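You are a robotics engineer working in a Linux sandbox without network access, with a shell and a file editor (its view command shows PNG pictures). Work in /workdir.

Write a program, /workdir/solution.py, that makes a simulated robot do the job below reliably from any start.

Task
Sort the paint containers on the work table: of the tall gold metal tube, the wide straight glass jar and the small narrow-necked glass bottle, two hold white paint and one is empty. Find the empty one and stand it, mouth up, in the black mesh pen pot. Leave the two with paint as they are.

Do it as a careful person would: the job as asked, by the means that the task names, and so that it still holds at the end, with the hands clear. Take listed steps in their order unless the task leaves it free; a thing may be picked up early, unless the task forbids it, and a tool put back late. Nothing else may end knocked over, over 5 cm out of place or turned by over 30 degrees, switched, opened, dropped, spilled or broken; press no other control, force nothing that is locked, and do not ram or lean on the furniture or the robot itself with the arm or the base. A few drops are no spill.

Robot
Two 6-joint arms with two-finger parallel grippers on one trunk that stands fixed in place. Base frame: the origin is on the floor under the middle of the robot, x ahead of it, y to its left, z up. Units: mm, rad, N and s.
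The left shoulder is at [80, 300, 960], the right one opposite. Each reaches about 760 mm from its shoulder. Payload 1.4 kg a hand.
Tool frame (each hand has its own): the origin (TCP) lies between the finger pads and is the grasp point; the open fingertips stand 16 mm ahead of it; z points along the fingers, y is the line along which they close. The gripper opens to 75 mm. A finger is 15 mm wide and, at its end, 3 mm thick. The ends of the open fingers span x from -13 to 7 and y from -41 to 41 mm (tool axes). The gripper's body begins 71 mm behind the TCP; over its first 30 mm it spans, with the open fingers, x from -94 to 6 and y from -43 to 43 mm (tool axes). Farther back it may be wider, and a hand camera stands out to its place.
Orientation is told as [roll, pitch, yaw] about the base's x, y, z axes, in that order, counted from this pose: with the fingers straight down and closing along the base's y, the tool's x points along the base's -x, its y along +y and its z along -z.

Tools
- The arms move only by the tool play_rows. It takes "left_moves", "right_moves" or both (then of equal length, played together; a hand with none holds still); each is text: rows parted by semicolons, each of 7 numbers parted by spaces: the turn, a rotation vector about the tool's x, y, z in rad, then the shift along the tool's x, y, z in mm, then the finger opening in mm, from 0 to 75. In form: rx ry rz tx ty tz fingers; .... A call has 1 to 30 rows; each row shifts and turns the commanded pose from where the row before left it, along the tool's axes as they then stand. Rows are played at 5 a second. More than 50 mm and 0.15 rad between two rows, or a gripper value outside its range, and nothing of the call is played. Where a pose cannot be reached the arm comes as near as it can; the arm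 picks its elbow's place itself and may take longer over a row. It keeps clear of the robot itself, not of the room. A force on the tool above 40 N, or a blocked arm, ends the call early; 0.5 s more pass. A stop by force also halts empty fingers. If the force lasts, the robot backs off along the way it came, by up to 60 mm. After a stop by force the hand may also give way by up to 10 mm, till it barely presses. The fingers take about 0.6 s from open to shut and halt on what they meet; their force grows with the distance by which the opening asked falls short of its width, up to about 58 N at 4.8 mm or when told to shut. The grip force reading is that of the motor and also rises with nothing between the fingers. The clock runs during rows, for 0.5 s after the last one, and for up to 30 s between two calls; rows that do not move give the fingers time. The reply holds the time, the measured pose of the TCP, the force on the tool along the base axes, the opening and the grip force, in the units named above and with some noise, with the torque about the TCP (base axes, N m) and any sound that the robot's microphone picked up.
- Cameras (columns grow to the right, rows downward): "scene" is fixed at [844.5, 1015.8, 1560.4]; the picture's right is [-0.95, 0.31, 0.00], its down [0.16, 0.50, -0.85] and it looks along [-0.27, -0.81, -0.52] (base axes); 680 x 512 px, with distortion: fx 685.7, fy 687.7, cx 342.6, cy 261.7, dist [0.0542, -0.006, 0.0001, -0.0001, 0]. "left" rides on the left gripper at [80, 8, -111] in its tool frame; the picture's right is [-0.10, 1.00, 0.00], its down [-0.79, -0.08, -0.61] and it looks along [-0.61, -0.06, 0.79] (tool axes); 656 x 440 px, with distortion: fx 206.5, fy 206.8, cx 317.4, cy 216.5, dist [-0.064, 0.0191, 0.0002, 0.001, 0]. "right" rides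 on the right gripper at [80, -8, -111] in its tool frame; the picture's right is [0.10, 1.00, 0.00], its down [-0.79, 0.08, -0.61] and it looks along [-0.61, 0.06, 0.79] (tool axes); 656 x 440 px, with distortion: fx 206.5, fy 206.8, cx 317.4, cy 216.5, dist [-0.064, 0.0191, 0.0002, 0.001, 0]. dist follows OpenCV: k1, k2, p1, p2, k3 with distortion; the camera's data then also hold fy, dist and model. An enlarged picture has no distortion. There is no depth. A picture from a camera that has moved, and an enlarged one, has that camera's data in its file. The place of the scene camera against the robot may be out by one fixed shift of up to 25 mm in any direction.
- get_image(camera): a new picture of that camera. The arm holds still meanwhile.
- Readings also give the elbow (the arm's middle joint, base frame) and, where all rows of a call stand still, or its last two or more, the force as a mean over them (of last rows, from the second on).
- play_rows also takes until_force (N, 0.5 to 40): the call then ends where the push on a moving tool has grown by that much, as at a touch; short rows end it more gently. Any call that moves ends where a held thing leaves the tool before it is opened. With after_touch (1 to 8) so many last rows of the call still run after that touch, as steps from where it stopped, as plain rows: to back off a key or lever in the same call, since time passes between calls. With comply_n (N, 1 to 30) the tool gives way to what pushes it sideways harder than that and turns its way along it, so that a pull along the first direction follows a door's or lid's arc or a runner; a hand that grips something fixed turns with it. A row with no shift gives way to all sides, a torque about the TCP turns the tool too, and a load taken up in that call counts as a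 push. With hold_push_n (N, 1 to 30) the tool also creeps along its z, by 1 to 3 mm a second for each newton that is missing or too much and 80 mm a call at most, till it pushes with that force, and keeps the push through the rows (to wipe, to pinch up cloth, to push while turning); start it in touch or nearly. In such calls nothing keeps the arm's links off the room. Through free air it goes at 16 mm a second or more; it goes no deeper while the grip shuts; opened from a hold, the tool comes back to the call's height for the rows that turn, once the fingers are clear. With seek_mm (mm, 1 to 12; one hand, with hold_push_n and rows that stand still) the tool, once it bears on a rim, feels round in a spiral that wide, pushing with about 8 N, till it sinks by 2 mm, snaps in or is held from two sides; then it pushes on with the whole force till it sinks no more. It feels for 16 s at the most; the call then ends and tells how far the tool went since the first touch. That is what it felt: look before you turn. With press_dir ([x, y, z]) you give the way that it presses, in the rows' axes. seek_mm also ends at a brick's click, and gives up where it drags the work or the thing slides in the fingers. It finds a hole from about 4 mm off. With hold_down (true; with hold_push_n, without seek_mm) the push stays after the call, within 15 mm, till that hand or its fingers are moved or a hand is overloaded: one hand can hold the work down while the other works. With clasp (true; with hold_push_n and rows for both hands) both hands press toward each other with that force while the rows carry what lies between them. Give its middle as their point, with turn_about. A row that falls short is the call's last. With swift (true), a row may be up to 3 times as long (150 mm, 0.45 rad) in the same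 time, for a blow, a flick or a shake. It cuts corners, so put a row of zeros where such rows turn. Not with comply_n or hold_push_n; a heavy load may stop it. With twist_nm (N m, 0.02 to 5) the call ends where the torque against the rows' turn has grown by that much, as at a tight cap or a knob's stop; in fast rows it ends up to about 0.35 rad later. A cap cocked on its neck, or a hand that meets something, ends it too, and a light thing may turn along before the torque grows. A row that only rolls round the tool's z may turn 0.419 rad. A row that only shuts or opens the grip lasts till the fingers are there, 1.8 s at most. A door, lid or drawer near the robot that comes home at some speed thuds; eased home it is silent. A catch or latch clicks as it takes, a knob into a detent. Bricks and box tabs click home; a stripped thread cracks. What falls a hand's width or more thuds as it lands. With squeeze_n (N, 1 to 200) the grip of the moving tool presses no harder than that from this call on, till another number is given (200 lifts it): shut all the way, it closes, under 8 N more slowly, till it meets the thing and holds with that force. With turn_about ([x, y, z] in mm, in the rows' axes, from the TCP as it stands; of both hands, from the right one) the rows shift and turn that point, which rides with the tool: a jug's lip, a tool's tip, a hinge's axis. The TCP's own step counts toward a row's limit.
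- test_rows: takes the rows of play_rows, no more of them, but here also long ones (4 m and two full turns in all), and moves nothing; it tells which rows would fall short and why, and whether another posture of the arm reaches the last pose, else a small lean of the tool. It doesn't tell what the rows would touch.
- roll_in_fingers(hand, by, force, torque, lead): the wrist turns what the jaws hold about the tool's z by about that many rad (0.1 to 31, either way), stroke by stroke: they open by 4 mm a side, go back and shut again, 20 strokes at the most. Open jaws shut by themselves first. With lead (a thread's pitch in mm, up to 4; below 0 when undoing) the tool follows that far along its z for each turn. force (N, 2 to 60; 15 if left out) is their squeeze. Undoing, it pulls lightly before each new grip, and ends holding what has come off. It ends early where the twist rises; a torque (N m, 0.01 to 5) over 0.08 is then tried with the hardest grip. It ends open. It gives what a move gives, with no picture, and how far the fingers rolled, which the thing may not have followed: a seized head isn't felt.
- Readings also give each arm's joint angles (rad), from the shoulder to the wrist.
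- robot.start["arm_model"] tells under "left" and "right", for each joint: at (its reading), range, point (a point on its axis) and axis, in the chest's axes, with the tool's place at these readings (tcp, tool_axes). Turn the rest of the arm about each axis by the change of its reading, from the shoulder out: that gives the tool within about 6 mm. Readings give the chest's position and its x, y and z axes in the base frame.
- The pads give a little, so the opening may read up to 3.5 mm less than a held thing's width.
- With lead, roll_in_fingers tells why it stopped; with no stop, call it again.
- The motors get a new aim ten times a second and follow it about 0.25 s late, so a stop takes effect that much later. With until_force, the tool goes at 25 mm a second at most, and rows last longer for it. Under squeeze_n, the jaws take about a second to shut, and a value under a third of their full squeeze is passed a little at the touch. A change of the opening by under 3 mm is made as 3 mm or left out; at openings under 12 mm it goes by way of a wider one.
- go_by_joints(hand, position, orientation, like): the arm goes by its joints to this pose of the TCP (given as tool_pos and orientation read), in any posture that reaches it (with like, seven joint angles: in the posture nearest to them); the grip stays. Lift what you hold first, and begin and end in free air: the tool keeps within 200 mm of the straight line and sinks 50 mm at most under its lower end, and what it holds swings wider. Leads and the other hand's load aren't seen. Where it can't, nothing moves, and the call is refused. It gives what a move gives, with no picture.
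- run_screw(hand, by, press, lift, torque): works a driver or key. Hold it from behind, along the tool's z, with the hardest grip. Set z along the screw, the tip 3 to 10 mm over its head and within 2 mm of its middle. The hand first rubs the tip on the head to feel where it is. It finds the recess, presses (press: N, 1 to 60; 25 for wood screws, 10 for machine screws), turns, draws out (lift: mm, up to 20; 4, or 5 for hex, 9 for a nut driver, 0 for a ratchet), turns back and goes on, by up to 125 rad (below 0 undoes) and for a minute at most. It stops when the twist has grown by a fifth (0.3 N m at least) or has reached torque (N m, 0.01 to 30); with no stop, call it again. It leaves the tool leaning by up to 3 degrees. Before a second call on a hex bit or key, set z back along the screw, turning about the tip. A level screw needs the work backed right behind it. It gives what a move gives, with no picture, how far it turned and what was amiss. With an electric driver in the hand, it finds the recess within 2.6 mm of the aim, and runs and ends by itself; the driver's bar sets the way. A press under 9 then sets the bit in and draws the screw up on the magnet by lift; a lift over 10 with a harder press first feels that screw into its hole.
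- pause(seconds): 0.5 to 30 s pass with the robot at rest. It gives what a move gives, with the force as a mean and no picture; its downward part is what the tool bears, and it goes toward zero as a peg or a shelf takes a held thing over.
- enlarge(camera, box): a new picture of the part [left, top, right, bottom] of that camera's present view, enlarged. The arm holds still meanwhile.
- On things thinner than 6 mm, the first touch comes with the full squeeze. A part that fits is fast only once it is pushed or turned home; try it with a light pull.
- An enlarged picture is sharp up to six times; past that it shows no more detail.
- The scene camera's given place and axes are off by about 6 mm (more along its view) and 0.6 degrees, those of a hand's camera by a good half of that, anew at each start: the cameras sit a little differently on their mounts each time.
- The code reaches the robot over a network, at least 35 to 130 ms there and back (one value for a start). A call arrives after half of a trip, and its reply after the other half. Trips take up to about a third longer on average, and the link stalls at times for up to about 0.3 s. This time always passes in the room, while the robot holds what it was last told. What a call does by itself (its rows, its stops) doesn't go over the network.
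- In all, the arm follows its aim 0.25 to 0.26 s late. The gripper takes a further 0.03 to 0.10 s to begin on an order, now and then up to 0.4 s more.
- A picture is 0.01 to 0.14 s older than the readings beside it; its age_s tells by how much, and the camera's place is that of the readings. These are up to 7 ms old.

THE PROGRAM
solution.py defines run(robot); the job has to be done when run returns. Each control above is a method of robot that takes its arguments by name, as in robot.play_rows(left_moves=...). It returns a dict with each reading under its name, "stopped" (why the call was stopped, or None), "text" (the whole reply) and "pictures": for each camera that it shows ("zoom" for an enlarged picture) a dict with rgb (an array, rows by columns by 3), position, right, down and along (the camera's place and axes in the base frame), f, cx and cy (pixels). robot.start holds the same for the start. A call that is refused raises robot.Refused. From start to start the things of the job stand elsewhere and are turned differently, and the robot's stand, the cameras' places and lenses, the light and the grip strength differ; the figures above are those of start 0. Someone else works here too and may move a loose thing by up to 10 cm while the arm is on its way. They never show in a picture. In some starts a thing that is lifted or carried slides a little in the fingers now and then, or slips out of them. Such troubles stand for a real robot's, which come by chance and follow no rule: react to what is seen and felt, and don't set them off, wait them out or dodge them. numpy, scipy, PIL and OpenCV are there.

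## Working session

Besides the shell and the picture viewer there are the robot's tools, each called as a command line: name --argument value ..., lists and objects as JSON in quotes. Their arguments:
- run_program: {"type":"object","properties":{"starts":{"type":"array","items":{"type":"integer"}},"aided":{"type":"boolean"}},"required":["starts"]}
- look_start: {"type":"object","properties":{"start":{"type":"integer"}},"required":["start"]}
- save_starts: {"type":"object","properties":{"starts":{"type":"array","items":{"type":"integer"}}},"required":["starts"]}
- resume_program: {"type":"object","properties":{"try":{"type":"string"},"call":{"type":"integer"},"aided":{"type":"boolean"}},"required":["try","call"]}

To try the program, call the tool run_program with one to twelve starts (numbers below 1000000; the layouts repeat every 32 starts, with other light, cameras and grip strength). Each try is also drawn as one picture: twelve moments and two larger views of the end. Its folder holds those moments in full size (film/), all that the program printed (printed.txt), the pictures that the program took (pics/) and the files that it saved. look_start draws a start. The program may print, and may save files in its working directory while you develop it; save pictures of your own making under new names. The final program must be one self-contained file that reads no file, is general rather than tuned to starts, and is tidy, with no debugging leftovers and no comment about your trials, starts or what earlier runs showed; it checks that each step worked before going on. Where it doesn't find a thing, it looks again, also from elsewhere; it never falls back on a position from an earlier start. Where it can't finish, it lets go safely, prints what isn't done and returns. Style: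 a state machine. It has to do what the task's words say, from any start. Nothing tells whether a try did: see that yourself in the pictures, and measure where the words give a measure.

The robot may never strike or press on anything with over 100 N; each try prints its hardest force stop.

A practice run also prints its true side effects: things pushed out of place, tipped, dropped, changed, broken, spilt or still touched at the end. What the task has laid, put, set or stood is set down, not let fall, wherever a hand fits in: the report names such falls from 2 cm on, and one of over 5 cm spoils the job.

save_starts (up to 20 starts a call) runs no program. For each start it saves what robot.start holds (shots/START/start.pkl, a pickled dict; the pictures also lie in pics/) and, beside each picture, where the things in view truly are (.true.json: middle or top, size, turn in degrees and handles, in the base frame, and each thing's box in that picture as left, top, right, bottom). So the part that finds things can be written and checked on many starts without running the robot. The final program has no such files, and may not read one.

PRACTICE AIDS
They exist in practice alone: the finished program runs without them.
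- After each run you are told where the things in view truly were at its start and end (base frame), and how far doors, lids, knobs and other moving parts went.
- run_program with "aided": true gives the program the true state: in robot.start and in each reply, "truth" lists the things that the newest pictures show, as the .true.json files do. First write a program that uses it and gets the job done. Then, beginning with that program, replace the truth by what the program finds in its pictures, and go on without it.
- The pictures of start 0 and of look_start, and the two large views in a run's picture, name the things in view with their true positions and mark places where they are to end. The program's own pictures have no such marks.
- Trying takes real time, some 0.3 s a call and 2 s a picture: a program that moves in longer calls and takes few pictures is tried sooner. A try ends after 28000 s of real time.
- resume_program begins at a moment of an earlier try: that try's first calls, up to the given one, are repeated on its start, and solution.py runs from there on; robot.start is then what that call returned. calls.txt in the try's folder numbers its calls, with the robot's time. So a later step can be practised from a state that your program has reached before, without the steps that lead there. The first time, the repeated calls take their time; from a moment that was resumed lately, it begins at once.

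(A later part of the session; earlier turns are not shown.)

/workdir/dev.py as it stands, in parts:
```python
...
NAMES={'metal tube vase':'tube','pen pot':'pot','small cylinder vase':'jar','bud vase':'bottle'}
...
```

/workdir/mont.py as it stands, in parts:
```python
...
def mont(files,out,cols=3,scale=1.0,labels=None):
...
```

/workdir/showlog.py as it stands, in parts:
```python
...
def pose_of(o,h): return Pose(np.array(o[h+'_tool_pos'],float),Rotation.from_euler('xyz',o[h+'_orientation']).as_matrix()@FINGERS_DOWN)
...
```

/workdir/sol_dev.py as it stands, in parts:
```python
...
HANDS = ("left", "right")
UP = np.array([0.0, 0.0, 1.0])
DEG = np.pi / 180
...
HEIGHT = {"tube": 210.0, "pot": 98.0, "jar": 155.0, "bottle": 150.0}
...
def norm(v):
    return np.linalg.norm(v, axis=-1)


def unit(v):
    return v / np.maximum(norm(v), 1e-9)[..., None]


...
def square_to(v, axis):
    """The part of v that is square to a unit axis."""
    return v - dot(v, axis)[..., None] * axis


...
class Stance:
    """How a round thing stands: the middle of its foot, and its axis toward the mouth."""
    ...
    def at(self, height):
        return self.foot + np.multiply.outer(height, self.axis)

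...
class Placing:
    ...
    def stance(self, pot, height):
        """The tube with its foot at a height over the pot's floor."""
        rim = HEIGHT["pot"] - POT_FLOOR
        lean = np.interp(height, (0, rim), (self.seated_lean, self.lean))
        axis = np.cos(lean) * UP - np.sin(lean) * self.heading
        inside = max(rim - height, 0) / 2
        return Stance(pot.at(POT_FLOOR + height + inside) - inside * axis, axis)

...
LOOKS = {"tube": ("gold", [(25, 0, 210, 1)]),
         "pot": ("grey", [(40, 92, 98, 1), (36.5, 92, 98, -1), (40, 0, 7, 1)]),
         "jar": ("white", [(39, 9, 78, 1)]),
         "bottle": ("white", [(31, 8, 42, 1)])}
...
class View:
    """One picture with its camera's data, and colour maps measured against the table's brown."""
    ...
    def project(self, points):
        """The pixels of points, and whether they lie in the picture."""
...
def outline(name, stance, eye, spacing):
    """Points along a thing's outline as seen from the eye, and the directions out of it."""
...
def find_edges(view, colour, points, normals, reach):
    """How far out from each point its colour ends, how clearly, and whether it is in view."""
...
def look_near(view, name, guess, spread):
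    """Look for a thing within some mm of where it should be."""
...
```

```bash
cd /workdir; cat src/e_vision.py; cat dev.py rec.py t_det.py
```

```text
# ---------------------------------------------------------------- seeing

# Each thing's tell-tale colour, and the parts that have it as (radius, from height, to height,
# 1 for a solid or -1 for a hole). Of the glass containers it is the paint that shows.
LOOKS = {"tube": ("gold", [(25, 0, 210, 1)]),
         "pot": ("grey", [(40, 92, 98, 1), (36.5, 92, 98, -1), (40, 0, 7, 1)]),
         "jar": ("white", [(39, 9, 78, 1)]),
         "bottle": ("white", [(31, 8, 42, 1)])}
WORK_AREA = np.array([[420.0, 870.0], [-340.0, 470.0]])


def ramp(value, low, high):
    return np.clip((value - low) / (high - low), 0, 1)


def grid(xs, ys, zs):
    return np.stack(np.meshgrid(xs, ys, zs, indexing="ij"), axis=-1).reshape(-1, 3).astype(float)


class View:
    """One picture with its camera's data, and colour maps measured against the table's brown."""

    def __init__(self, camera, picture, tool=None, table=None):
        self.camera, self.tool = camera, tool
        self.eye = np.array(picture["position"], float)
        self.axes = np.column_stack([picture[key] for key in ("right", "down", "along")])
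        self.focal = np.array([picture["f"], picture.get("fy", picture["f"])])
        self.centre = np.array([picture["cx"], picture["cy"]])
        self.lens = picture.get("dist", np.zeros(5))
        self.size = np.array(picture["rgb"].shape[1::-1])
        red, green, blue = cv2.split(np.log(
            cv2.GaussianBlur(picture["rgb"].astype(np.float32), (0, 0), 0.9) + 8))
        tones = np.dstack([(red + green + blue) / 3, red - green, green - blue])
        self.table = self.table_tone(tones) if table is None else table
        light, red, yellow = cv2.split(tones - self.table.astype(np.float32))
        self.maps = {
            "gold": ramp(yellow, 0.1, 0.45) * ramp(red, -0.24, -0.14) * ramp(red, 0.5, 0.35),
            "grey": ramp(red, -0.02, -0.14) * ramp(yellow, 0.2, 0.08) * ramp(light, 1.0, 0.6),
            "white": (ramp(light, 0.35, 0.8) * ramp(abs(red + 0.16), 0.13, 0.08)
                      * ramp(abs(yellow + 0.04), 0.16, 0.1))}

    def table_tone(self, tones):
        pixels, inside = self.project(grid(range(500, 900, 8), range(-200, 300, 8), [TABLE]))
        found = tones[tuple(pixels[inside].astype(int).T[::-1])]
        brown = (found[:, 0] < 4.4) & (found[:, 1] > 0.07) & (found[:, 1] < 0.35) & (found[:, 2] < 0.25)
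        return np.median(found[brown], axis=0) if brown.sum() > 50 else np.array([3.8, 0.18, 0.09])

    def project(self, points):
        """The pixels of points, and whether they lie in the picture."""
        seen = (points - self.eye) @ self.axes
        depth = np.maximum(seen[..., 2], 1.0)
        x, y = seen[..., 0] / depth, seen[..., 1] / depth
        k1, k2, p1, p2, _ = self.lens
        if k1:
            square = np.minimum(x * x + y * y, 6.0)
            radial = 1 + square * (k1 + k2 * square)
            x, y = (x * radial + 2 * p1 * x * y + p2 * (square + 2 * x * x),
                    y * radial + 2 * p2 * x * y + p1 * (square + 2 * y * y))
        u, v = x * self.focal[0] + self.centre[0], y * self.focal[1] + self.centre[1]
        inside = (u >= 1) & (v >= 1) & (u <= self.size[0] - 2) & (v <= self.size[1] - 2)
        return np.stack([u, v], axis=-1), inside

    def sample(self, colour, points):
        """A colour map at a table of points, and whether each is in the picture."""
        pixels, inside = self.project(points)
        pixels = np.clip(pixels, -5, 5000).astype(np.float32)
        return cv2.remap(self.maps[colour], pixels, None, cv2.INTER_LINEAR), inside

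    def box_round(self, points):
        """The part of the picture that holds these points, if there is one."""
        pixels, inside = self.project(points)
        low, high = np.maximum(pixels.min(axis=0), 0), np.minimum(pixels.max(axis=0), self.size)
        if not inside.any() or min(high - low) < 12:
            return None
        return [int(value) for value in (*low, *high)]


def outline(name, stance, eye, spacing):
    """Points along a thing's outline as seen from the eye, and the directions out of it."""
    axes = frame(stance.axis, eye - stance.foot)
    away, _, above = axes.T @ (eye - stance.foot)
    all_points, all_normals = [], []
    for radius, low, high, solid in LOOKS[name][1]:
        graze = np.arccos(min(radius / away, 1))
        count = int(2 * np.pi * radius / spacing)
        angles = (np.arange(count) + 0.5) * 2 * np.pi / count - np.pi
        parts = []
        for height, cap_shows in ((high, above > high), (low, above < low)):
            arc = angles[((abs(angles) < graze) != cap_shows) == (solid > 0)]
            parts += [(a, height, -np.sin(a), np.cos(a), 0) for a in arc]
        for height in np.arange(low + spacing, high - spacing / 2, spacing):
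            parts += [(-graze, height, 0, 0, 1), (graze, height, 0, 0, 1)]
        parts = np.array(parts).reshape(-1, 5)
        local = np.column_stack([radius * np.cos(parts[:, 0]), radius * np.sin(parts[:, 0]), parts[:, 1]])
        points = stance.foot + local @ axes.T
        normals = unit(np.cross(points - eye, parts[:, 2:] @ axes.T))
        outward_sign = np.sign(dot(normals, points - stance.at((low + high) / 2)))
        all_points.append(points)
        all_normals.append(normals * (solid * outward_sign)[:, None])
    return np.vstack(all_points), np.vstack(all_normals)


def scan(view, name, stance, offsets):
    """How well a thing's outline matches the picture at each of these offsets from a stance."""
    colour = LOOKS[name][0]
    points, normals = outline(name, stance, view.eye, 16)
    inset, outset = (2.5, 5.0) if name == "pot" else (7.0, 7.0)
    inner, seen = view.sample(colour, offsets[:, None] + (points - inset * normals))
    outer, also_seen = view.sample(colour, offsets[:, None] + (points + outset * normals))
    return ((inner * (1.25 - outer) - 0.25 * outer) * (seen & also_seen)).mean(axis=1)


def find_edges(view, colour, points, normals, reach):
    """How far out from each point its colour ends, how clearly, and whether it is in view."""
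    pixel = np.median(norm(points - view.eye)) / view.focal[0]
    step = max(0.6 * pixel, reach / 20)
    width, count = max(2, round(max(2 * pixel, 1.8) / step)), int(np.ceil(reach / step))
    along = np.arange(-count - width - 1, count + width + 2) * step
    lines = points[:, None] + along[None, :, None] * normals[:, None]
    beside = 1.2 * unit(np.cross(points - view.eye, normals))[:, None]
    samples = [view.sample(colour, lines + side * beside) for side in (0, -1, 1)]
    profile, inside = np.mean([values for values, _ in samples], axis=0), samples[0][1]
    kernel = np.r_[np.ones(width), 0, -np.ones(width)] / width
    windows = np.lib.stride_tricks.sliding_window_view
    drop = (windows(profile, len(kernel), axis=1) @ kernel) * windows(inside, len(kernel), axis=1).all(-1)
    along = along[width:-width]
    best = 1 + np.argmax((drop * (1 - 0.35 * (along / along[-1]) ** 2))[:, 1:-1], axis=1)
    before, peak, after = (drop[np.arange(len(points)), best + i] for i in (-1, 0, 1))
    fine = np.clip(0.5 * (before - after) / np.minimum(before - 2 * peak + after, -1e-3), -1, 1)
    return along[best] + fine * step, peak, inside[:, inside.shape[1] // 2]


@dataclass
class Sighting:
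    """A thing's stance as one picture has it, with the weight of its shift and turn (6 x 6)."""
    view: View
    name: str
    stance: Stance
    weight: np.ndarray
    quality: float
    in_view: float


def deviation(name, stance, other):
    """The shift of the middle and the turn of the axis that take the other stance to this one."""
    half = HEIGHT[name] / 2
    return np.r_[stance.at(half) - other.at(half), np.cross(other.axis, stance.axis)]


def fit(view, name, guess, tilt_doubt=5 * DEG):
    """Lay a thing's outline on the edges of its colour, beginning at a guess."""
    colour, half, stance = LOOKS[name][0], HEIGHT[name] / 2, guess
    prior = np.diag(1 / np.r_[np.full(3, 30.0), np.full(3, tilt_doubt)] ** 2)
    distance = norm(guess.at(half) - view.eye)
    noise = max(0.3, 0.5 * distance / view.focal[0]) * (2 if colour == "white" else 1)
    for reach in (12, 9, 6, 4, 3, 2.5):
        reach = max(reach, 4 * noise)
        points, normals = outline(name, stance, view.eye, 5)
        offsets, clarity, inside = find_edges(view, colour, points, normals, reach)
        slopes = np.hstack([normals, np.cross(points - stance.at(half), normals)])
        trust, change = ramp(clarity, 0.15, 0.45), np.zeros(6)
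        for scale in np.maximum(np.array([1.5, 0.9, 0.6, 0.45]) * reach, 3 * noise):
            agree = trust * np.maximum(1 - ((offsets - slopes @ change) / scale) ** 2, 0) ** 2
            weight = slopes.T @ (slopes * agree[:, None]) / (2 * max(noise, scale / 4)) ** 2
            pull = slopes.T @ (agree * offsets) / (2 * max(noise, scale / 4)) ** 2
            change = np.linalg.solve(weight + prior, pull - prior @ deviation(name, stance, guess))
        axis = turn(change[3:]) @ stance.axis
        stance = Stance(stance.at(half) + change[:3] - half * axis, axis)
    # However many edges agree, a small bias in all of them shows as an error of distance.
    ray = unit(stance.at(half) - view.eye)
    bias = np.diag(np.r_[np.full(3, noise), np.full(3, 0.5 * DEG)] ** 2)
    bias[:3, :3] += np.outer(ray, ray) * (distance * max(0.008, 0.4 * noise / RADIUS[name])) ** 2
    weight = weight @ np.linalg.inv(np.eye(6) + bias @ weight)
    return Sighting(view, name, stance, (weight + weight.T) / 2,
                    agree.sum() / max(inside.sum(), 0.5 * len(points)), inside.mean())


def best_fit(view, name, scored, tries):
    """Fit at the best few distinct places of (score, stance) pairs and keep the best result."""
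    starts = []
    for score, stance in sorted(scored, key=lambda pair: -pair[0]):
        apart = all(norm(np.cross(stance.at(h) - old.at(h), unit(old.at(h) - view.eye))) > 14
                    for old in starts for h in [HEIGHT[name] / 2])
        if score > 0.06 and apart and len(starts) < tries:
            starts.append(stance)
    return max((fit(view, name, start) for start in starts), key=lambda s: s.quality, default=None)


def look_near(view, name, guess, spread):
    """Look for a thing within some mm of where it should be."""
    ray = unit(guess.at(HEIGHT[name] / 2) - view.eye)
    steps = np.arange(-spread, spread + 1, 4)
    offsets = grid(steps, steps, (-spread, 0, spread)) @ frame(ray, guess.axis).T
    scores = scan(view, name, guess, offsets)
    return best_fit(view, name, [(scores[i], guess.shifted(offsets[i]))
                                 for i in np.argsort(-scores)[:40]], 2)


def look_all_over(view, name, table_height, height_doubt):
    """Look for an upright thing anywhere in the work area."""
    steps, scored = np.arange(-42, 43, 6), []
    offsets = grid(steps, steps, np.array([-1, 0, 1]) * height_doubt)
    for foot in grid(*(np.arange(low + 45, high, 90) for low, high in WORK_AREA), [table_height]):
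        if view.project(foot + np.vstack([offsets[::37], offsets[::37] + HEIGHT[name] * UP]))[1].any():
            scores = scan(view, name, Stance(foot), offsets)
            scored.append((scores.max(), Stance(foot + offsets[scores.argmax()])))
    return best_fit(view, name, scored, 4)

import json,pickle,glob,os,sys,time,numpy as np,cv2
np.set_printoptions(precision=2,suppress=True,linewidth=170)
def build(): return ''.join(open(f).read() for f in sorted(glob.glob('/workdir/src/*.py')))
open('/workdir/sol_dev.py','w').write(build())
from sol_dev import *
NAMES={'metal tube vase':'tube','pen pot':'pot','small cylinder vase':'jar','bud vase':'bottle'}
def truth(s):
    t={}
    for c in ['scene','left','right']:
        for th in json.load(open(f'/workdir/shots/{s%32}/pics/000_{c}.true.json'))['things']:
            if th['name'] in NAMES: t[NAMES[th['name']]]=Stance(np.array([*th['centre'][:2],760.]))
    return t

import pickle as _pk
np.set_printoptions(precision=1,suppress=True,linewidth=170)
class Rec:
    def __init__(s,robot):
        s.r=robot; s.start=robot.start; s.Refused=robot.Refused; s.log=[]; s.tag=''; s.truth={}; s.note('start',{},robot.start)
    def note(s,n,k,o):
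        o=dict(o); o['pictures']={c:{a:b for a,b in p.items() if a!='rgb'} for c,p in o.get('pictures',{}).items()}
        for t in o.get('truth',[]): s.truth[t['name']]=t
        s.log.append((n,k,o,s.tag))
        if o.get('stopped'): print('   STOPPED',len(s.log)-1,o['stopped'])
        for l in o.get('text','').split('\n'):
            if n=='play_rows' and not any(l.startswith(x) for x in ('time','left_','right_','chest','left joints','right joints','stopped')): print('   TEXT',len(s.log)-1,l)
    def __getattr__(s,n):
        f=getattr(s.r,n)
        def g(**k):
            try: o=f(**k)
            except s.Refused as e:
                print('   REFUSED',n,e); s.log.append((n,k,{'pictures':{}},s.tag)); raise
            s.note(n,k,o); return o
        return g
    def save(s): _pk.dump(s.log,open('log.pkl','wb'))
from dev import *
res={n:[] for n in LOOKS}
t0=time.time()
for s in range(40):
    d=pickle.load(open(f'shots/{s}/start.pkl','rb'));T=truth(s);v=View('scene',d['pictures']['scene'])
    line='%2d'%s
    for n in LOOKS:
        g=look_all_over(v,n,TABLE,18)
        if g is None: line+=' | %s none'%n;continue
        h=HEIGHT[n]/2 if n in('tube','pot') else 35.;e=g.stance.at(h)-T[n].at(h);ray=unit(T[n].at(h)-v.eye)
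        line+=' | %s q%.2f v%.1f lat %4.1f dep %4.0f'%(n[:3],g.quality,g.in_view,norm(square_to(e,ray)),e@ray)
    print(line)
print(time.time()-t0)
```

```bash
cd /workdir; cat e3.py showlog.py mont.py
```

```text
NAMES={'metal tube vase':'tube','pen pot':'pot','small cylinder vase':'jar','bud vase':'bottle'}
import builtins
OUT=open('detail.txt','w')
def dprint(*a): builtins.print(*a,file=OUT,flush=True)
def run(robot):
    r=Rec(robot)
    try: aided(r)
    finally: r.save()
def aided(r):
    rig=Rig(r);full={}
    def things(): return {NAMES[n]:Stance(np.array([*t['centre'][:2],t['centre'][2]-HEIGHT[NAMES[n]]/2])) for n,t in r.truth.items() if n in NAMES}
    def snap(cam): full[cam]=rig.picture(cam)
    def zoom(cam,P,half):
        pic=full[cam];H,W=pic['rgb'].shape[:2]
        q=np.c_[pic['right'],pic['down'],pic['along']].T@(P-pic['position'])
        x=q[:2]/q[2];r2=x@x;x=x*(1+pic['dist'][0]*r2+pic['dist'][1]*r2*r2)
        u=pic['f']*x[0]+pic['cx'];v=pic['f']*x[1]+pic['cy'];h=pic['f']*half/q[2]
        b=[int(np.clip(u-h,0,W)),int(np.clip(v-h,0,H)),int(np.clip(u+h,0,W)),int(np.clip(v+h,0,H))]
        if b[2]-b[0]>20 and b[3]-b[1]>20: rig.picture(cam,b)
    def say(t,hand):
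        u=r.truth['metal tube vase'];p=rig.pose(hand);c=np.array(u['centre'])
        dprint(t,'t',rig.readings['time'],'tube',c,'tilt',u['tilt'],'in hand',p.rot.T@(c-p.pos),'pot',r.truth['pen pot']['centre'],'open',rig.opening(hand),rig.readings[hand+'_grip_force'],rig.readings[hand+'_ft_force'])
    r.tag='look'
    ways={}
    for h,s in zip(HANDS,(1,-1)):
        a=rig.pose(h);b=Pose(np.array([400,240*s,1090.]),pointing(turn(-28*DEG*s*UP)@[1,0,0],65*DEG))
        u=a.shifted(100*UP);ways[h]=[a.toward(u,i/4) for i in range(1,5)]+[u.toward(b,i/7) for i in range(1,8)]+[b]
    rig.play(ways)
    for c in ('scene','left','right'): snap(c);zoom(c,np.array([600,30,820.]),330)
    T=things();none=np.zeros((0,4));plan=plan_job(Surroundings(T,none));hand=plan.hand;other=HANDS[hand=='left'];grip=plan.grip
    print(hand,np.degrees(np.arcsin(-grip.axis[2])),'planned centre in hand',grip.at(105.))
    g=tool_for(grip,T['tube'],plan.heading);eye=full['scene']['position']
    work=balls_at(hand,[rig.pose(hand),backed(g,STANDOFF),g,g.shifted(120*UP),plan.placing.tool(grip,T['pot'],HOVER_HEIGHT),plan.placing.tool(grip,T['pot'],0)])
    W=plan_watch(other,T['pot'].at(105.),Surroundings(T,work),eye)
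    def around(h): 
        o=HANDS[h=='left'];return Surroundings(things(),balls_at(o,[rig.pose(o)]))
    if W: rig.travel(other,plan_route(other,rig.pose(other),W[0],around(other))[1])
    r.tag='pregrasp'
    for i in range(4):
        T=things();g=tool_for(grip,T['tube'],plan_approach(hand,grip,around(hand))[1]);pre=backed(g,STANDOFF)
        rig.travel(hand,plan_route(hand,rig.pose(hand),pre,around(hand))[1]);rig.settle(hand,pre)
        snap(hand);zoom(hand,T['tube'].at(140.),100);snap('scene');snap(other);say('pre',hand)
        moved={n:things()[n].foot-T[n].foot for n in T if norm(things()[n].foot-T[n].foot)>3}
        if moved: print('MOVED',moved)
        if 'tube' not in moved: break
    zoom('scene',T['tube'].at(105.),150);zoom('scene',T['pot'].at(50.),100)
    r.tag='half';rig.nudge(hand,backed(g,40));rig.settle(hand,backed(g,40));snap(hand);say('half',hand)
    r.tag='grasp';rig.nudge(hand,g);rig.settle(hand,g);snap(hand);say('at',hand)
    r.tag='closed';rig.set_fingers(hand,[58,0]);snap(hand);snap('scene');say('closed',hand)
    r.tag='lift';rig.nudge(hand,rig.pose(hand).shifted(50*UP));snap(hand);snap('scene');say('lift',hand)
    pl=plan_placing(hand,grip,around(hand))[1];h=pl.tool(grip,things()['pot'],HOVER_HEIGHT+10)
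    r.tag='hover';rig.travel(hand,plan_route(hand,rig.pose(hand),h,around(hand).without('tube'),grip)[1],18);rig.settle(hand,h,grip.foot)
    snap(hand);snap('scene');snap(other);say('hover',hand)
    P=things()['pot']
    for c in ('scene',other): zoom(c,P.at(150.),210);zoom(c,P.at(80.),120)
    if rig.opening(hand)<30: print('LOST');return
    off=np.zeros(3)
    for ht in (HOVER_HEIGHT,70,30,0):
        r.tag='down%d'%ht
        c=np.array(r.truth['metal tube vase']['centre']);off=c-grip.moved(rig.pose(hand)).at(105.)
        t=pl.tool(grip,things()['pot'],ht).shifted(-off);rig.nudge(hand,t);rig.settle(hand,t,grip.foot,tolerance=4,tries=0 if ht<5 else 1);snap('scene');say('down %d off %s'%(ht,off),hand)
        if ht==70:
            snap(hand)
            for c in ('scene',other): zoom(c,P.at(130.),190)
    r.tag='open';rig.set_fingers(hand,[54,OPEN]);snap('scene');say('open',hand)
    r.tag='end';rig.nudge(hand,backed(rig.pose(hand),STANDOFF));snap(hand);snap('scene');say('end',hand)
    for c in ('scene',other): zoom(c,P.at(105.),160)
from dev import *
def pose_of(o,h): return Pose(np.array(o[h+'_tool_pos'],float),Rotation.from_euler('xyz',o[h+'_orientation']).as_matrix()@FINGERS_DOWN)
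if __name__=='__main__':
    L=pickle.load(open(sys.argv[1]+'/log.pkl','rb'));a,b=int(sys.argv[2]),int(sys.argv[3])
    cmd={h:pose_of(L[0][2],h) for h in HANDS}
    for i,(n,k,o,tag) in enumerate(L):
        if n!='play_rows': continue
        for h in HANDS:
            if h+'_moves' not in k: continue
            rows=[np.array(r.split(),float) for r in k[h+'_moves'].split(';')]
            for r in rows: cmd[h]=cmd[h]@Pose(r[3:6],turn(r[:3]))
            p=pose_of(o,h)
            if a<=i<=b: print(i,tag,h[0],len(rows),'t%.1f'%o['time'],'pos',p.pos.round(0),'lead',(cmd[h].pos-p.pos).round(1),(turn_between(p.rot,cmd[h].rot)/DEG).round(1),'F',o[h+'_ft_force'],'q',np.array(o[h+'_joint angles'])[[1,3,4]],'room %.0f'%posture(h,[p])[0][0],o[h+'_opening'])
            if o['stopped'] or 'out of reach' in o['text']: cmd[h]=p;print('   reset')
import sys,cv2,numpy as np
def mont(files,out,cols=3,scale=1.0,labels=None):
    ims=[cv2.imread(f) if isinstance(f,str) else f for f in files]
    h=max(i.shape[0] for i in ims);w=max(i.shape[1] for i in ims)
    rows=(len(ims)+cols-1)//cols
    M=np.zeros((rows*h,cols*w,3),np.uint8)
    for k,i in enumerate(ims):
        i=i.copy()
        if labels: cv2.putText(i,str(labels[k]),(5,20),0,0.7,(0,255,255),2)
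        M[k//cols*h:k//cols*h+i.shape[0],k%cols*w:k%cols*w+i.shape[1]]=i
    if scale!=1: M=cv2.resize(M,None,fx=scale,fy=scale,interpolation=cv2.INTER_AREA if scale<1 else cv2.INTER_CUBIC)
    cv2.imwrite(out,M)
if __name__=='__main__':
    mont(sys.argv[4:],sys.argv[1],int(sys.argv[2]),float(sys.argv[3]),[f[-22:] for f in sys.argv[4:]])
```

```bash
cd /workdir; cat > data.py <<'E'
from dev import *
from showlog import pose_of
def tstance(t,n):
    c=np.array(t['centre'],float)
    return Stance(c-HEIGHT[n]/2*UP)
def load(run):
    L=pickle.load(open(f'/workdir/runs/{run}/log.pkl','rb'));rd=dict(L[0][2]);T={};out=[];raw={}
    for i,(n,k,o,tag) in enumerate(L):
        rd.update({a:b for a,b in o.items() if a.startswith(('left_','right_'))})
        for t in o.get('truth',[]):
            if t['name'] in NAMES: T[NAMES[t['name']]]=tstance(t,NAMES[t['name']]);raw[NAMES[t['name']]]=t
        for c,p in o['pictures'].items():
            f=f'/workdir/runs/{run}/pics/{i:03d}_{c}.png'
            if not os.path.exists(f): continue
            cam=k.get('camera',c)
            out.append(dict(i=i,tag=tag,cam=cam,zoom=c=='zoom',file=f,pic=p,T=dict(T),raw=dict(raw),tool={h:pose_of(rd,h) for h in HANDS},truth=o.get('truth',[])))
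    return out
def pic_of(e):
    p=dict(e['pic']);p['rgb']=cv2.imread(e['file'])[:,:,::-1].copy();return p
if __name__=='__main__':
    D=load(sys.argv[1])
    for e in D: print(e['i'],e['tag'],e['cam'],e['zoom'],round(e['pic']['f']),cv2.imread(e['file']).shape)
    print(D[5]['truth'][:2])
E
python data.py 006_start1; ls runs/006_start1/pics | head -20
```

```text
0  scene False 686 (512, 680, 3)
0  right False 206 (440, 656, 3)
0  left False 206 (440, 656, 3)
2 look scene False 686 (512, 680, 3)
3 look scene True 1035 (513, 680, 3)
4 look left False 206 (440, 656, 3)
5 look left True 327 (444, 656, 3)
6 look right False 206 (440, 656, 3)
7 look right True 345 (444, 656, 3)
16 pregrasp scene True 2908 (513, 680, 3)
42 hover right True 566 (513, 680, 3)
48 down70 scene False 686 (512, 680, 3)
59 open scene False 686 (512, 680, 3)
62 end scene False 686 (512, 680, 3)
[{'name': 'metal tube vase', 'centre': [668.0, 86.0, 865.0], 'size': [50.0, 50.0, 210.0], 'yaw': -173.0, 'tilt': 0, 'foot_top_z': [760.0, 970.0]}, {'name': 'pen pot', 'centre': [637.0, -123.0, 809.0], 'size': [80.0, 80.0, 98.0], 'yaw': 90.0, 'tilt': 0, 'foot_top_z': [760.0, 858.0]}]
000_left.json
000_left.png
000_right.json
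000_right.png
000_scene.json
000_scene.png
002_scene.json
002_scene.png
003_zoom.json
003_zoom.png
004_left.json
004_left.png
005_zoom.json
005_zoom.png
006_right.json
006_right.png
007_zoom.json
007_zoom.png
012_left.json
012_left.png
```

```bash
cd /workdir; for r in runs/00[56]*; do echo $r $(ls $r/pics/*.png | wc -l) $(ls $r/pics/*.json | wc -l); done; ls runs/006_start1/pics; cat runs/006_start1/calls.txt | head -30
```

```text
runs/005_start0 42 42
runs/005_start23 36 36
runs/005_start7 42 42
runs/006_start1 40 40
runs/006_start18 40 40
runs/006_start2 21 21
runs/006_start20 40 40
runs/006_start27 40 40
runs/006_start36 40 40
runs/006_start4 40 40
runs/006_start8 40 40
000_left.json
000_left.png
000_right.json
000_right.png
000_scene.json
000_scene.png
002_scene.json
002_scene.png
003_zoom.json
003_zoom.png
004_left.json
004_left.png
005_zoom.json
005_zoom.png
006_right.json
006_right.png
007_zoom.json
007_zoom.png
012_left.json
012_left.png
013_zoom.json
013_zoom.png
014_scene.json
014_scene.png
015_right.json
015_right.png
016_zoom.json
016_zoom.png
017_zoom.json
017_zoom.png
022_left.json
022_left.png
026_left.json
026_left.png
029_left.json
029_left.png
030_scene.json
030_scene.png
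032_left.json
032_left.png
033_scene.json
033_scene.png
039_left.json
039_left.png
040_scene.json
040_scene.png
041_right.json
041_right.png
042_zoom.json
042_zoom.png
043_zoom.json
043_zoom.png
044_zoom.json
044_zoom.png
045_zoom.json
045_zoom.png
048_scene.json
048_scene.png
051_scene.json
051_scene.png
052_left.json
052_left.png
053_zoom.json
053_zoom.png
054_zoom.json
054_zoom.png
057_scene.json
057_scene.png
059_scene.json
059_scene.png
062_scene.json
062_scene.png
064_left.json
064_left.png
065_scene.json
065_scene.png
066_zoom.json
066_zoom.png
067_zoom.json
067_zoom.png
1 3.0 s play_rows
2 3.1 s get_image
3 3.1 s enlarge
4 3.2 s get_image
5 3.3 s enlarge
6 3.4 s get_image
7 3.5 s enlarge
8 6.2 s play_rows
9 9.5 s play_rows
10 10.3 s play_rows
11 10.3 s get_image
12 10.4 s enlarge
13 10.5 s get_image
14 10.6 s get_image
15 10.6 s enlarge
16 10.7 s enlarge
17 12.1 s play_rows
18 13.0 s play_rows
19 13.8 s play_rows
20 14.6 s play_rows
21 14.7 s get_image
22 16.1 s play_rows
23 16.9 s play_rows
24 16.9 s get_image
25 17.9 s play_rows
26 19.4 s play_rows
27 19.4 s get_image
28 19.5 s get_image
29 21.1 s play_rows
30 21.1 s get_image
```

```bash
cd /workdir; python - <<'E'
import re
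s=open('data.py').read()
s=s.replace("rd=dict(L[0][2]);T={};out=[];raw={}","rd=dict(L[0][2]);T={};out=[];raw={};files=sorted(f for f in glob.glob(f'/workdir/runs/{run}/pics/*.png') if not os.path.basename(f).startswith('000'))")
s=s.replace("f=f'/workdir/runs/{run}/pics/{i:03d}_{c}.png'\n            if not os.path.exists(f): continue","f=f'/workdir/runs/{run}/pics/000_{c}.png' if i==0 else files.pop(0)\n            assert f.endswith(c+'.png'),(f,c)")
open('data.py','w').write(s)
E
python data.py 006_start1 | head -45; cat runs/006_start1/pics/013_zoom.json; python - <<'E'
import sys;sys.path.insert(0,'/workdir')
from data import *
from mont import mont
D=load('006_start1')
sel=[e for e in D if e['tag'] in('look','pregrasp')]
mont([e['file'] for e in sel],'/workdir/v/m.png',4,0.62,[f"{e['i']} {e['tag']} {e['cam']}" for e in sel])
E
```

```text
0  scene False 686 (512, 680, 3)
0  right False 206 (440, 656, 3)
0  left False 206 (440, 656, 3)
2 look scene False 686 (512, 680, 3)
3 look scene True 1035 (513, 680, 3)
4 look left False 206 (440, 656, 3)
5 look left True 327 (444, 656, 3)
6 look right False 206 (440, 656, 3)
7 look right True 345 (444, 656, 3)
11 pregrasp left False 206 (440, 656, 3)
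12 pregrasp left True 393 (444, 656, 3)
13 pregrasp scene False 686 (512, 680, 3)
14 pregrasp right False 206 (440, 656, 3)
15 pregrasp scene True 1866 (513, 680, 3)
16 pregrasp scene True 2908 (513, 680, 3)
21 half left False 206 (440, 656, 3)
24 grasp left False 206 (440, 656, 3)
27 closed left False 206 (440, 656, 3)
28 closed scene False 686 (512, 680, 3)
30 lift left False 206 (440, 656, 3)
31 lift scene False 686 (512, 680, 3)
36 hover left False 206 (440, 656, 3)
37 hover scene False 686 (512, 680, 3)
38 hover right False 206 (440, 656, 3)
39 hover scene True 1323 (513, 680, 3)
40 hover scene True 2394 (513, 680, 3)
41 hover right True 327 (444, 656, 3)
42 hover right True 566 (444, 656, 3)
45 down118 scene False 686 (512, 680, 3)
48 down70 scene False 686 (512, 680, 3)
49 down70 left False 206 (440, 656, 3)
50 down70 scene True 1477 (513, 680, 3)
51 down70 right True 360 (444, 656, 3)
54 down30 scene False 686 (512, 680, 3)
56 down0 scene False 686 (512, 680, 3)
59 open scene False 686 (512, 680, 3)
61 end left False 206 (440, 656, 3)
62 end scene False 686 (512, 680, 3)
63 end scene True 1773 (513, 680, 3)
64 end right True 429 (444, 656, 3)
[{'name': 'metal tube vase', 'centre': [668.0, 86.0, 865.0], 'size': [50.0, 50.0, 210.0], 'yaw': -173.0, 'tilt': 0, 'foot_top_z': [760.0, 970.0]}, {'name': 'pen pot', 'centre': [637.0, -123.0, 809.0], 'size': [80.0, 80.0, 98.0], 'yaw': 90.0, 'tilt': 0, 'foot_top_z': [760.0, 858.0]}]
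{"position": [570.8, 263.6, 902.7], "right": [0.8673, 0.4892, 0.0931], "down": [-0.2637, 0.2925, 0.9192], "along": [0.4224, -0.8217, 0.3827], "f": 392.6, "cx": 335.6, "cy": 400.2, "age_s": 0.024}
```

View /workdir/v/m.png

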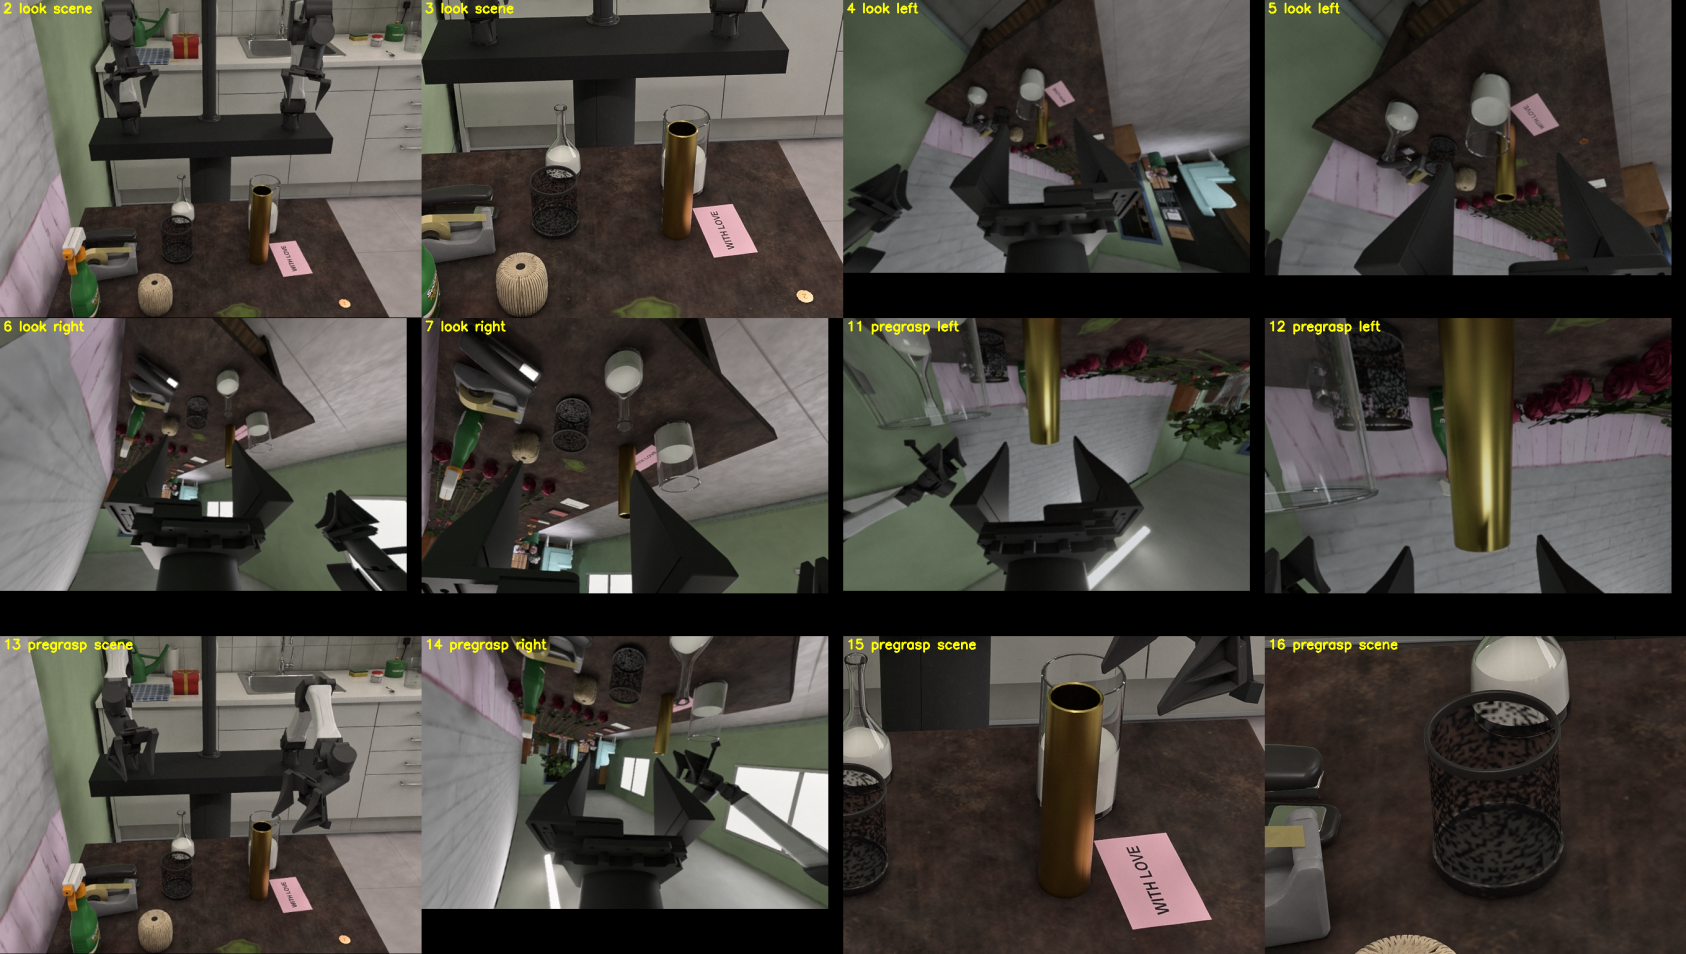

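```bash
cd /workdir; cat > t_fit.py <<'E'
from data import *
from mont import mont
def draw(im,v,g,col=(0,255,0)):
    P,N=outline(g.name,g.stance,v.eye,5)
    off,cl,ins=find_edges(v,LOOKS[g.name][0],P,N,4)
    px,i=v.project(P)
    for p,k,c in zip(px,i,cl):
        if k: cv2.circle(im,(int(p[0]*16),int(p[1]*16)),16,col if c>.3 else (0,0,255),-1,cv2.LINE_AA,4)
def views(D):
    tab={}
    for e in D:
        v=View(e['cam'],pic_of(e),table=tab.get(e['cam']))
        if e['tag']=='look' and not e['zoom']: tab[e['cam']]=v.table
        yield e,v
if __name__=='__main__':
  for run in sys.argv[3:]:
    D=load(run);ims=[];lab=[]
    for e,v in views(D):
        if e['tag'] not in sys.argv[1].split(',') or str(int(e['zoom'])) not in sys.argv[2]: continue
        im=cv2.imread(e['file']);im=(255*(im/255.)**.7).astype(np.uint8);line='%s %2d %-8s %-5s %d'%(run[9:],e['i'],e['tag'],e['cam'],e['zoom'])
        for n in LOOKS:
            T=e['T'].get(n)
            if T is None or not v.project(T.at(np.array([20.,80])))[1].any(): line+=' | %-22s'%'';continue
            g=look_near(v,n,T,40)
            if g is None: line+=' | %-22s'%(n[:3]+' none');continue
            h=HEIGHT[n]/2 if n in('tube','pot') else 35.;er=g.stance.at(h)-T.at(h);ray=unit(T.at(h)-v.eye)
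            line+=' | %s q%.2f l%3.0f d%4.0f t%2.0f'%(n[:3],g.quality,norm(square_to(er,ray)),er@ray,g.stance.tilt/DEG)
            draw(im,v,g)
        print(line);ims.append(im);lab.append(f"{e['i']} {e['tag']} {e['cam']}")
    mont(ims,f'v/fit_{run}.png',3,0.85,lab)
E
python t_fit.py look,pregrasp 1 006_start1 006_start2 006_start4 006_start8 006_start18 006_start20 006_start27 006_start36
```

```text
1  3 look     scene 1 | tub q0.84 l 15 d  81 t 3 | pot q0.63 l 11 d  -8 t 2 | jar q0.51 l 14 d -53 t 1 | bot q0.70 l 12 d -72 t 3
1  5 look     left  1 | tub q0.72 l  4 d  22 t 4 | pot q0.36 l 18 d  -7 t 2 | jar q0.77 l 14 d   0 t 4 | bot q0.87 l 21 d -20 t 3
1  7 look     right 1 | tub q0.60 l 44 d  71 t 7 | pot q0.65 l 35 d  -1 t 3 | jar q0.67 l 34 d -31 t 2 | bot q0.65 l 31 d -14 t 3
1 12 pregrasp left  1 | tub q0.92 l 11 d  13 t 4 | pot q0.29 l 22 d  22 t 5 |                        |                       
1 15 pregrasp scene 1 | tub q0.79 l 15 d  56 t 5 |                        | jar q0.47 l 14 d -42 t 5 | bot q0.62 l 16 d  42 t 2
1 16 pregrasp scene 1 |                        | pot q0.50 l 11 d -20 t 2 |                        | bot q0.66 l 12 d -67 t 7
2  3 look     scene 1 | tub q0.10 l 53 d  43 t 5 | pot q0.52 l 19 d -23 t 2 | jar q0.75 l 15 d  -2 t 3 | bot q0.22 l 30 d  44 t 1
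2  5 look     left  1 | tub q0.87 l 29 d  28 t 9 | pot q0.19 l 15 d  34 t 7 | jar q0.69 l 53 d  -0 t 7 | bot q0.88 l 21 d -40 t 4
2  7 look     right 1 | tub q0.54 l 28 d  59 t 1 | pot q0.55 l 34 d   5 t 5 | jar q0.57 l 43 d -67 t 3 | bot q0.82 l 27 d  -9 t 7
2 12 pregrasp left  1 | tub q0.91 l 37 d  -0 t 6 | pot q0.20 l 84 d -14 t16 |                        |                       
2 15 pregrasp scene 1 | tub q0.41 l 20 d  40 t 3 | pot q0.59 l 19 d -35 t 2 |                        | bot q0.69 l 19 d  36 t 2
2 16 pregrasp scene 1 | tub q0.50 l 20 d  19 t 2 | pot q0.61 l 19 d -35 t 2 |                        |                       
4  3 look     scene 1 | tub q0.84 l 10 d  67 t 6 | pot q0.53 l  9 d -15 t 2 | jar q0.64 l  6 d -56 t 5 | bot q0.64 l 10 d   2 t 3
4  5 look     left  1 | tub q0.81 l 12 d  36 t 4 | pot q0.43 l 11 d  16 t 2 | jar q0.73 l  7 d   2 t 4 | bot q0.90 l  8 d -12 t 2
4  7 look     right 1 | tub q0.84 l  5 d  53 t 6 | pot q0.47 l  5 d  19 t 3 | jar q0.40 l  3 d -28 t 1 | bot q0.74 l  7 d -11 t 5
4 12 pregrasp left  1 | tub q0.92 l  5 d   7 t 3 | pot q0.38 l  9 d  16 t 3 |                        | bot q0.67 l  3 d  17 t 5
4 15 pregrasp scene 1 | tub q0.87 l 10 d  53 t 5 | pot q0.56 l  9 d -20 t 2 | jar q0.62 l  6 d -59 t 8 | bot q0.55 l 11 d   3 t 4
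4 16 pregrasp scene 1 | tub q0.57 l 10 d  53 t 4 | pot q0.52 l  9 d -16 t 2 |                        | bot q0.74 l  9 d -41 t 4
8  3 look     scene 1 | tub q0.60 l  8 d  29 t 2 | pot q0.49 l  8 d -17 t 2 | jar q0.62 l  7 d -33 t 2 | bot q0.69 l 10 d   1 t 1
8  5 look     left  1 | tub q0.81 l  8 d  49 t 3 | pot q0.37 l 28 d  15 t 4 | jar q0.81 l 17 d  11 t 3 | bot q0.91 l 24 d  -6 t 2
8  7 look     right 1 | tub q0.48 l 30 d  56 t 1 | pot q0.58 l 23 d   1 t 4 | jar q0.75 l 19 d -18 t 9 | bot q0.88 l 19 d -17 t 5
8 12 pregrasp left  1 | tub q0.93 l 16 d   8 t 1 | pot q0.27 l 22 d  17 t 2 |                        |                       
8 15 pregrasp scene 1 | tub q0.68 l  8 d  20 t 2 |                        | jar q0.55 l  7 d -27 t 2 | bot q0.64 l  7 d -46 t 3
8 16 pregrasp scene 1 |                        | pot q0.45 l  8 d -17 t 1 |                        |                       
18  3 look     scene 1 | tub q0.42 l 18 d  61 t 5 | pot q0.33 l 17 d -24 t 2 | jar q0.10 l 55 d -44 t 3 | bot q0.39 l 21 d  49 t 1
18  5 look     left  1 | tub q0.53 l 11 d  48 t 3 | pot q0.42 l 33 d  11 t 3 | jar q0.83 l 11 d   2 t 3 | bot q0.88 l 33 d -38 t 3
18  7 look     right 1 | tub q0.45 l 30 d  54 t 1 | pot q0.74 l 20 d  -1 t 4 | jar q0.74 l 25 d -18 t10 | bot q0.83 l 14 d -10 t10
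18 13 pregrasp left  1 | tub q0.84 l 12 d   6 t 4 | pot q0.24 l 19 d -13 t 5 |                        |                       
18 16 pregrasp scene 1 | tub q0.17 l 15 d  -3 t 2 | pot q0.29 l 16 d -23 t 4 | jar q0.32 l 14 d   7 t 2 |                       
18 17 pregrasp scene 1 |                        | pot q0.56 l 17 d -24 t 2 |                        |                       
20  3 look     scene 1 | tub q0.84 l 34 d  45 t 2 | pot q0.40 l 38 d  31 t 2 | jar q0.78 l 32 d -10 t 3 | bot q0.84 l 37 d -77 t 3
20  5 look     left  1 | tub q0.65 l 32 d  40 t 2 | pot q0.57 l 19 d  18 t 3 | jar q0.71 l 24 d   5 t 1 | bot q0.87 l 13 d -14 t 3
20  7 look     right 1 | tub q0.16 l  8 d  48 t 1 | pot q0.65 l 14 d   3 t 3 | jar q0.62 l 12 d -33 t 8 | bot q0.84 l 11 d -20 t 3
20 12 pregrasp left  1 | tub q0.71 l  8 d  17 t 5 |                        |                        |                       
20 15 pregrasp scene 1 | tub q0.82 l 35 d  42 t 4 | pot q0.22 l 38 d  34 t 3 | jar q0.77 l 28 d -52 t10 | bot q0.80 l 38 d  38 t 3
20 16 pregrasp scene 1 | tub q0.96 l 39 d  35 t 4 | pot q0.26 l 37 d   9 t 3 |                        |                       
27  3 look     scene 1 | tub q0.71 l 20 d  62 t 4 | pot q0.25 l 17 d   4 t 2 | jar q0.68 l 17 d   6 t 8 | bot q0.10 l 19 d -41 t 0
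27  5 look     left  1 | tub q0.84 l 42 d  20 t 1 | pot q0.54 l 37 d   9 t 6 | jar q0.75 l 28 d  -1 t 4 | bot q0.92 l 30 d -18 t 2
27  7 look     right 1 | tub q0.72 l 11 d  38 t 2 | pot q0.63 l 10 d   0 t 3 | jar q0.65 l 12 d  -3 t 4 | bot q0.78 l 10 d -15 t 5
27 12 pregrasp left  1 | tub q0.96 l 33 d  -0 t 2 |                        |                        |                       
27 15 pregrasp scene 1 | tub q0.83 l 18 d  48 t 3 | pot q0.52 l 16 d -18 t 2 |                        |                       
27 16 pregrasp scene 1 | tub q0.92 l 15 d  41 t 1 | pot q0.52 l 16 d -17 t 2 |                        | bot q0.51 l 18 d  46 t 0
36  3 look     scene 1 | tub none               | pot q0.07 l 36 d -47 t 3 | jar q0.11 l 10 d  -0 t 0 | bot none              
36  5 look     left  1 | tub q0.82 l 13 d  40 t 4 | pot q0.36 l  9 d  13 t 3 | jar q0.72 l  6 d   3 t 3 | bot q0.95 l  8 d  -1 t 1
36  7 look     right 1 | tub q0.87 l  5 d  48 t 2 | pot q0.37 l  8 d   6 t 3 | jar q0.39 l  5 d -35 t 1 | bot q0.79 l  9 d -14 t 4
36 13 pregrasp left  1 | tub q0.92 l  5 d   9 t 3 | pot q0.39 l  7 d  19 t 3 |                        | bot q0.63 l  2 d  13 t 3
36 16 pregrasp scene 1 | tub q0.62 l 13 d  59 t 4 | pot q0.05 l 42 d  58 t 7 | jar q0.45 l 12 d -12 t 1 | bot q0.24 l 39 d  -4 t 3
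36 17 pregrasp scene 1 |                        | pot q0.05 l 43 d  55 t 6 |                        | bot q0.22 l 39 d  -3 t 3
```

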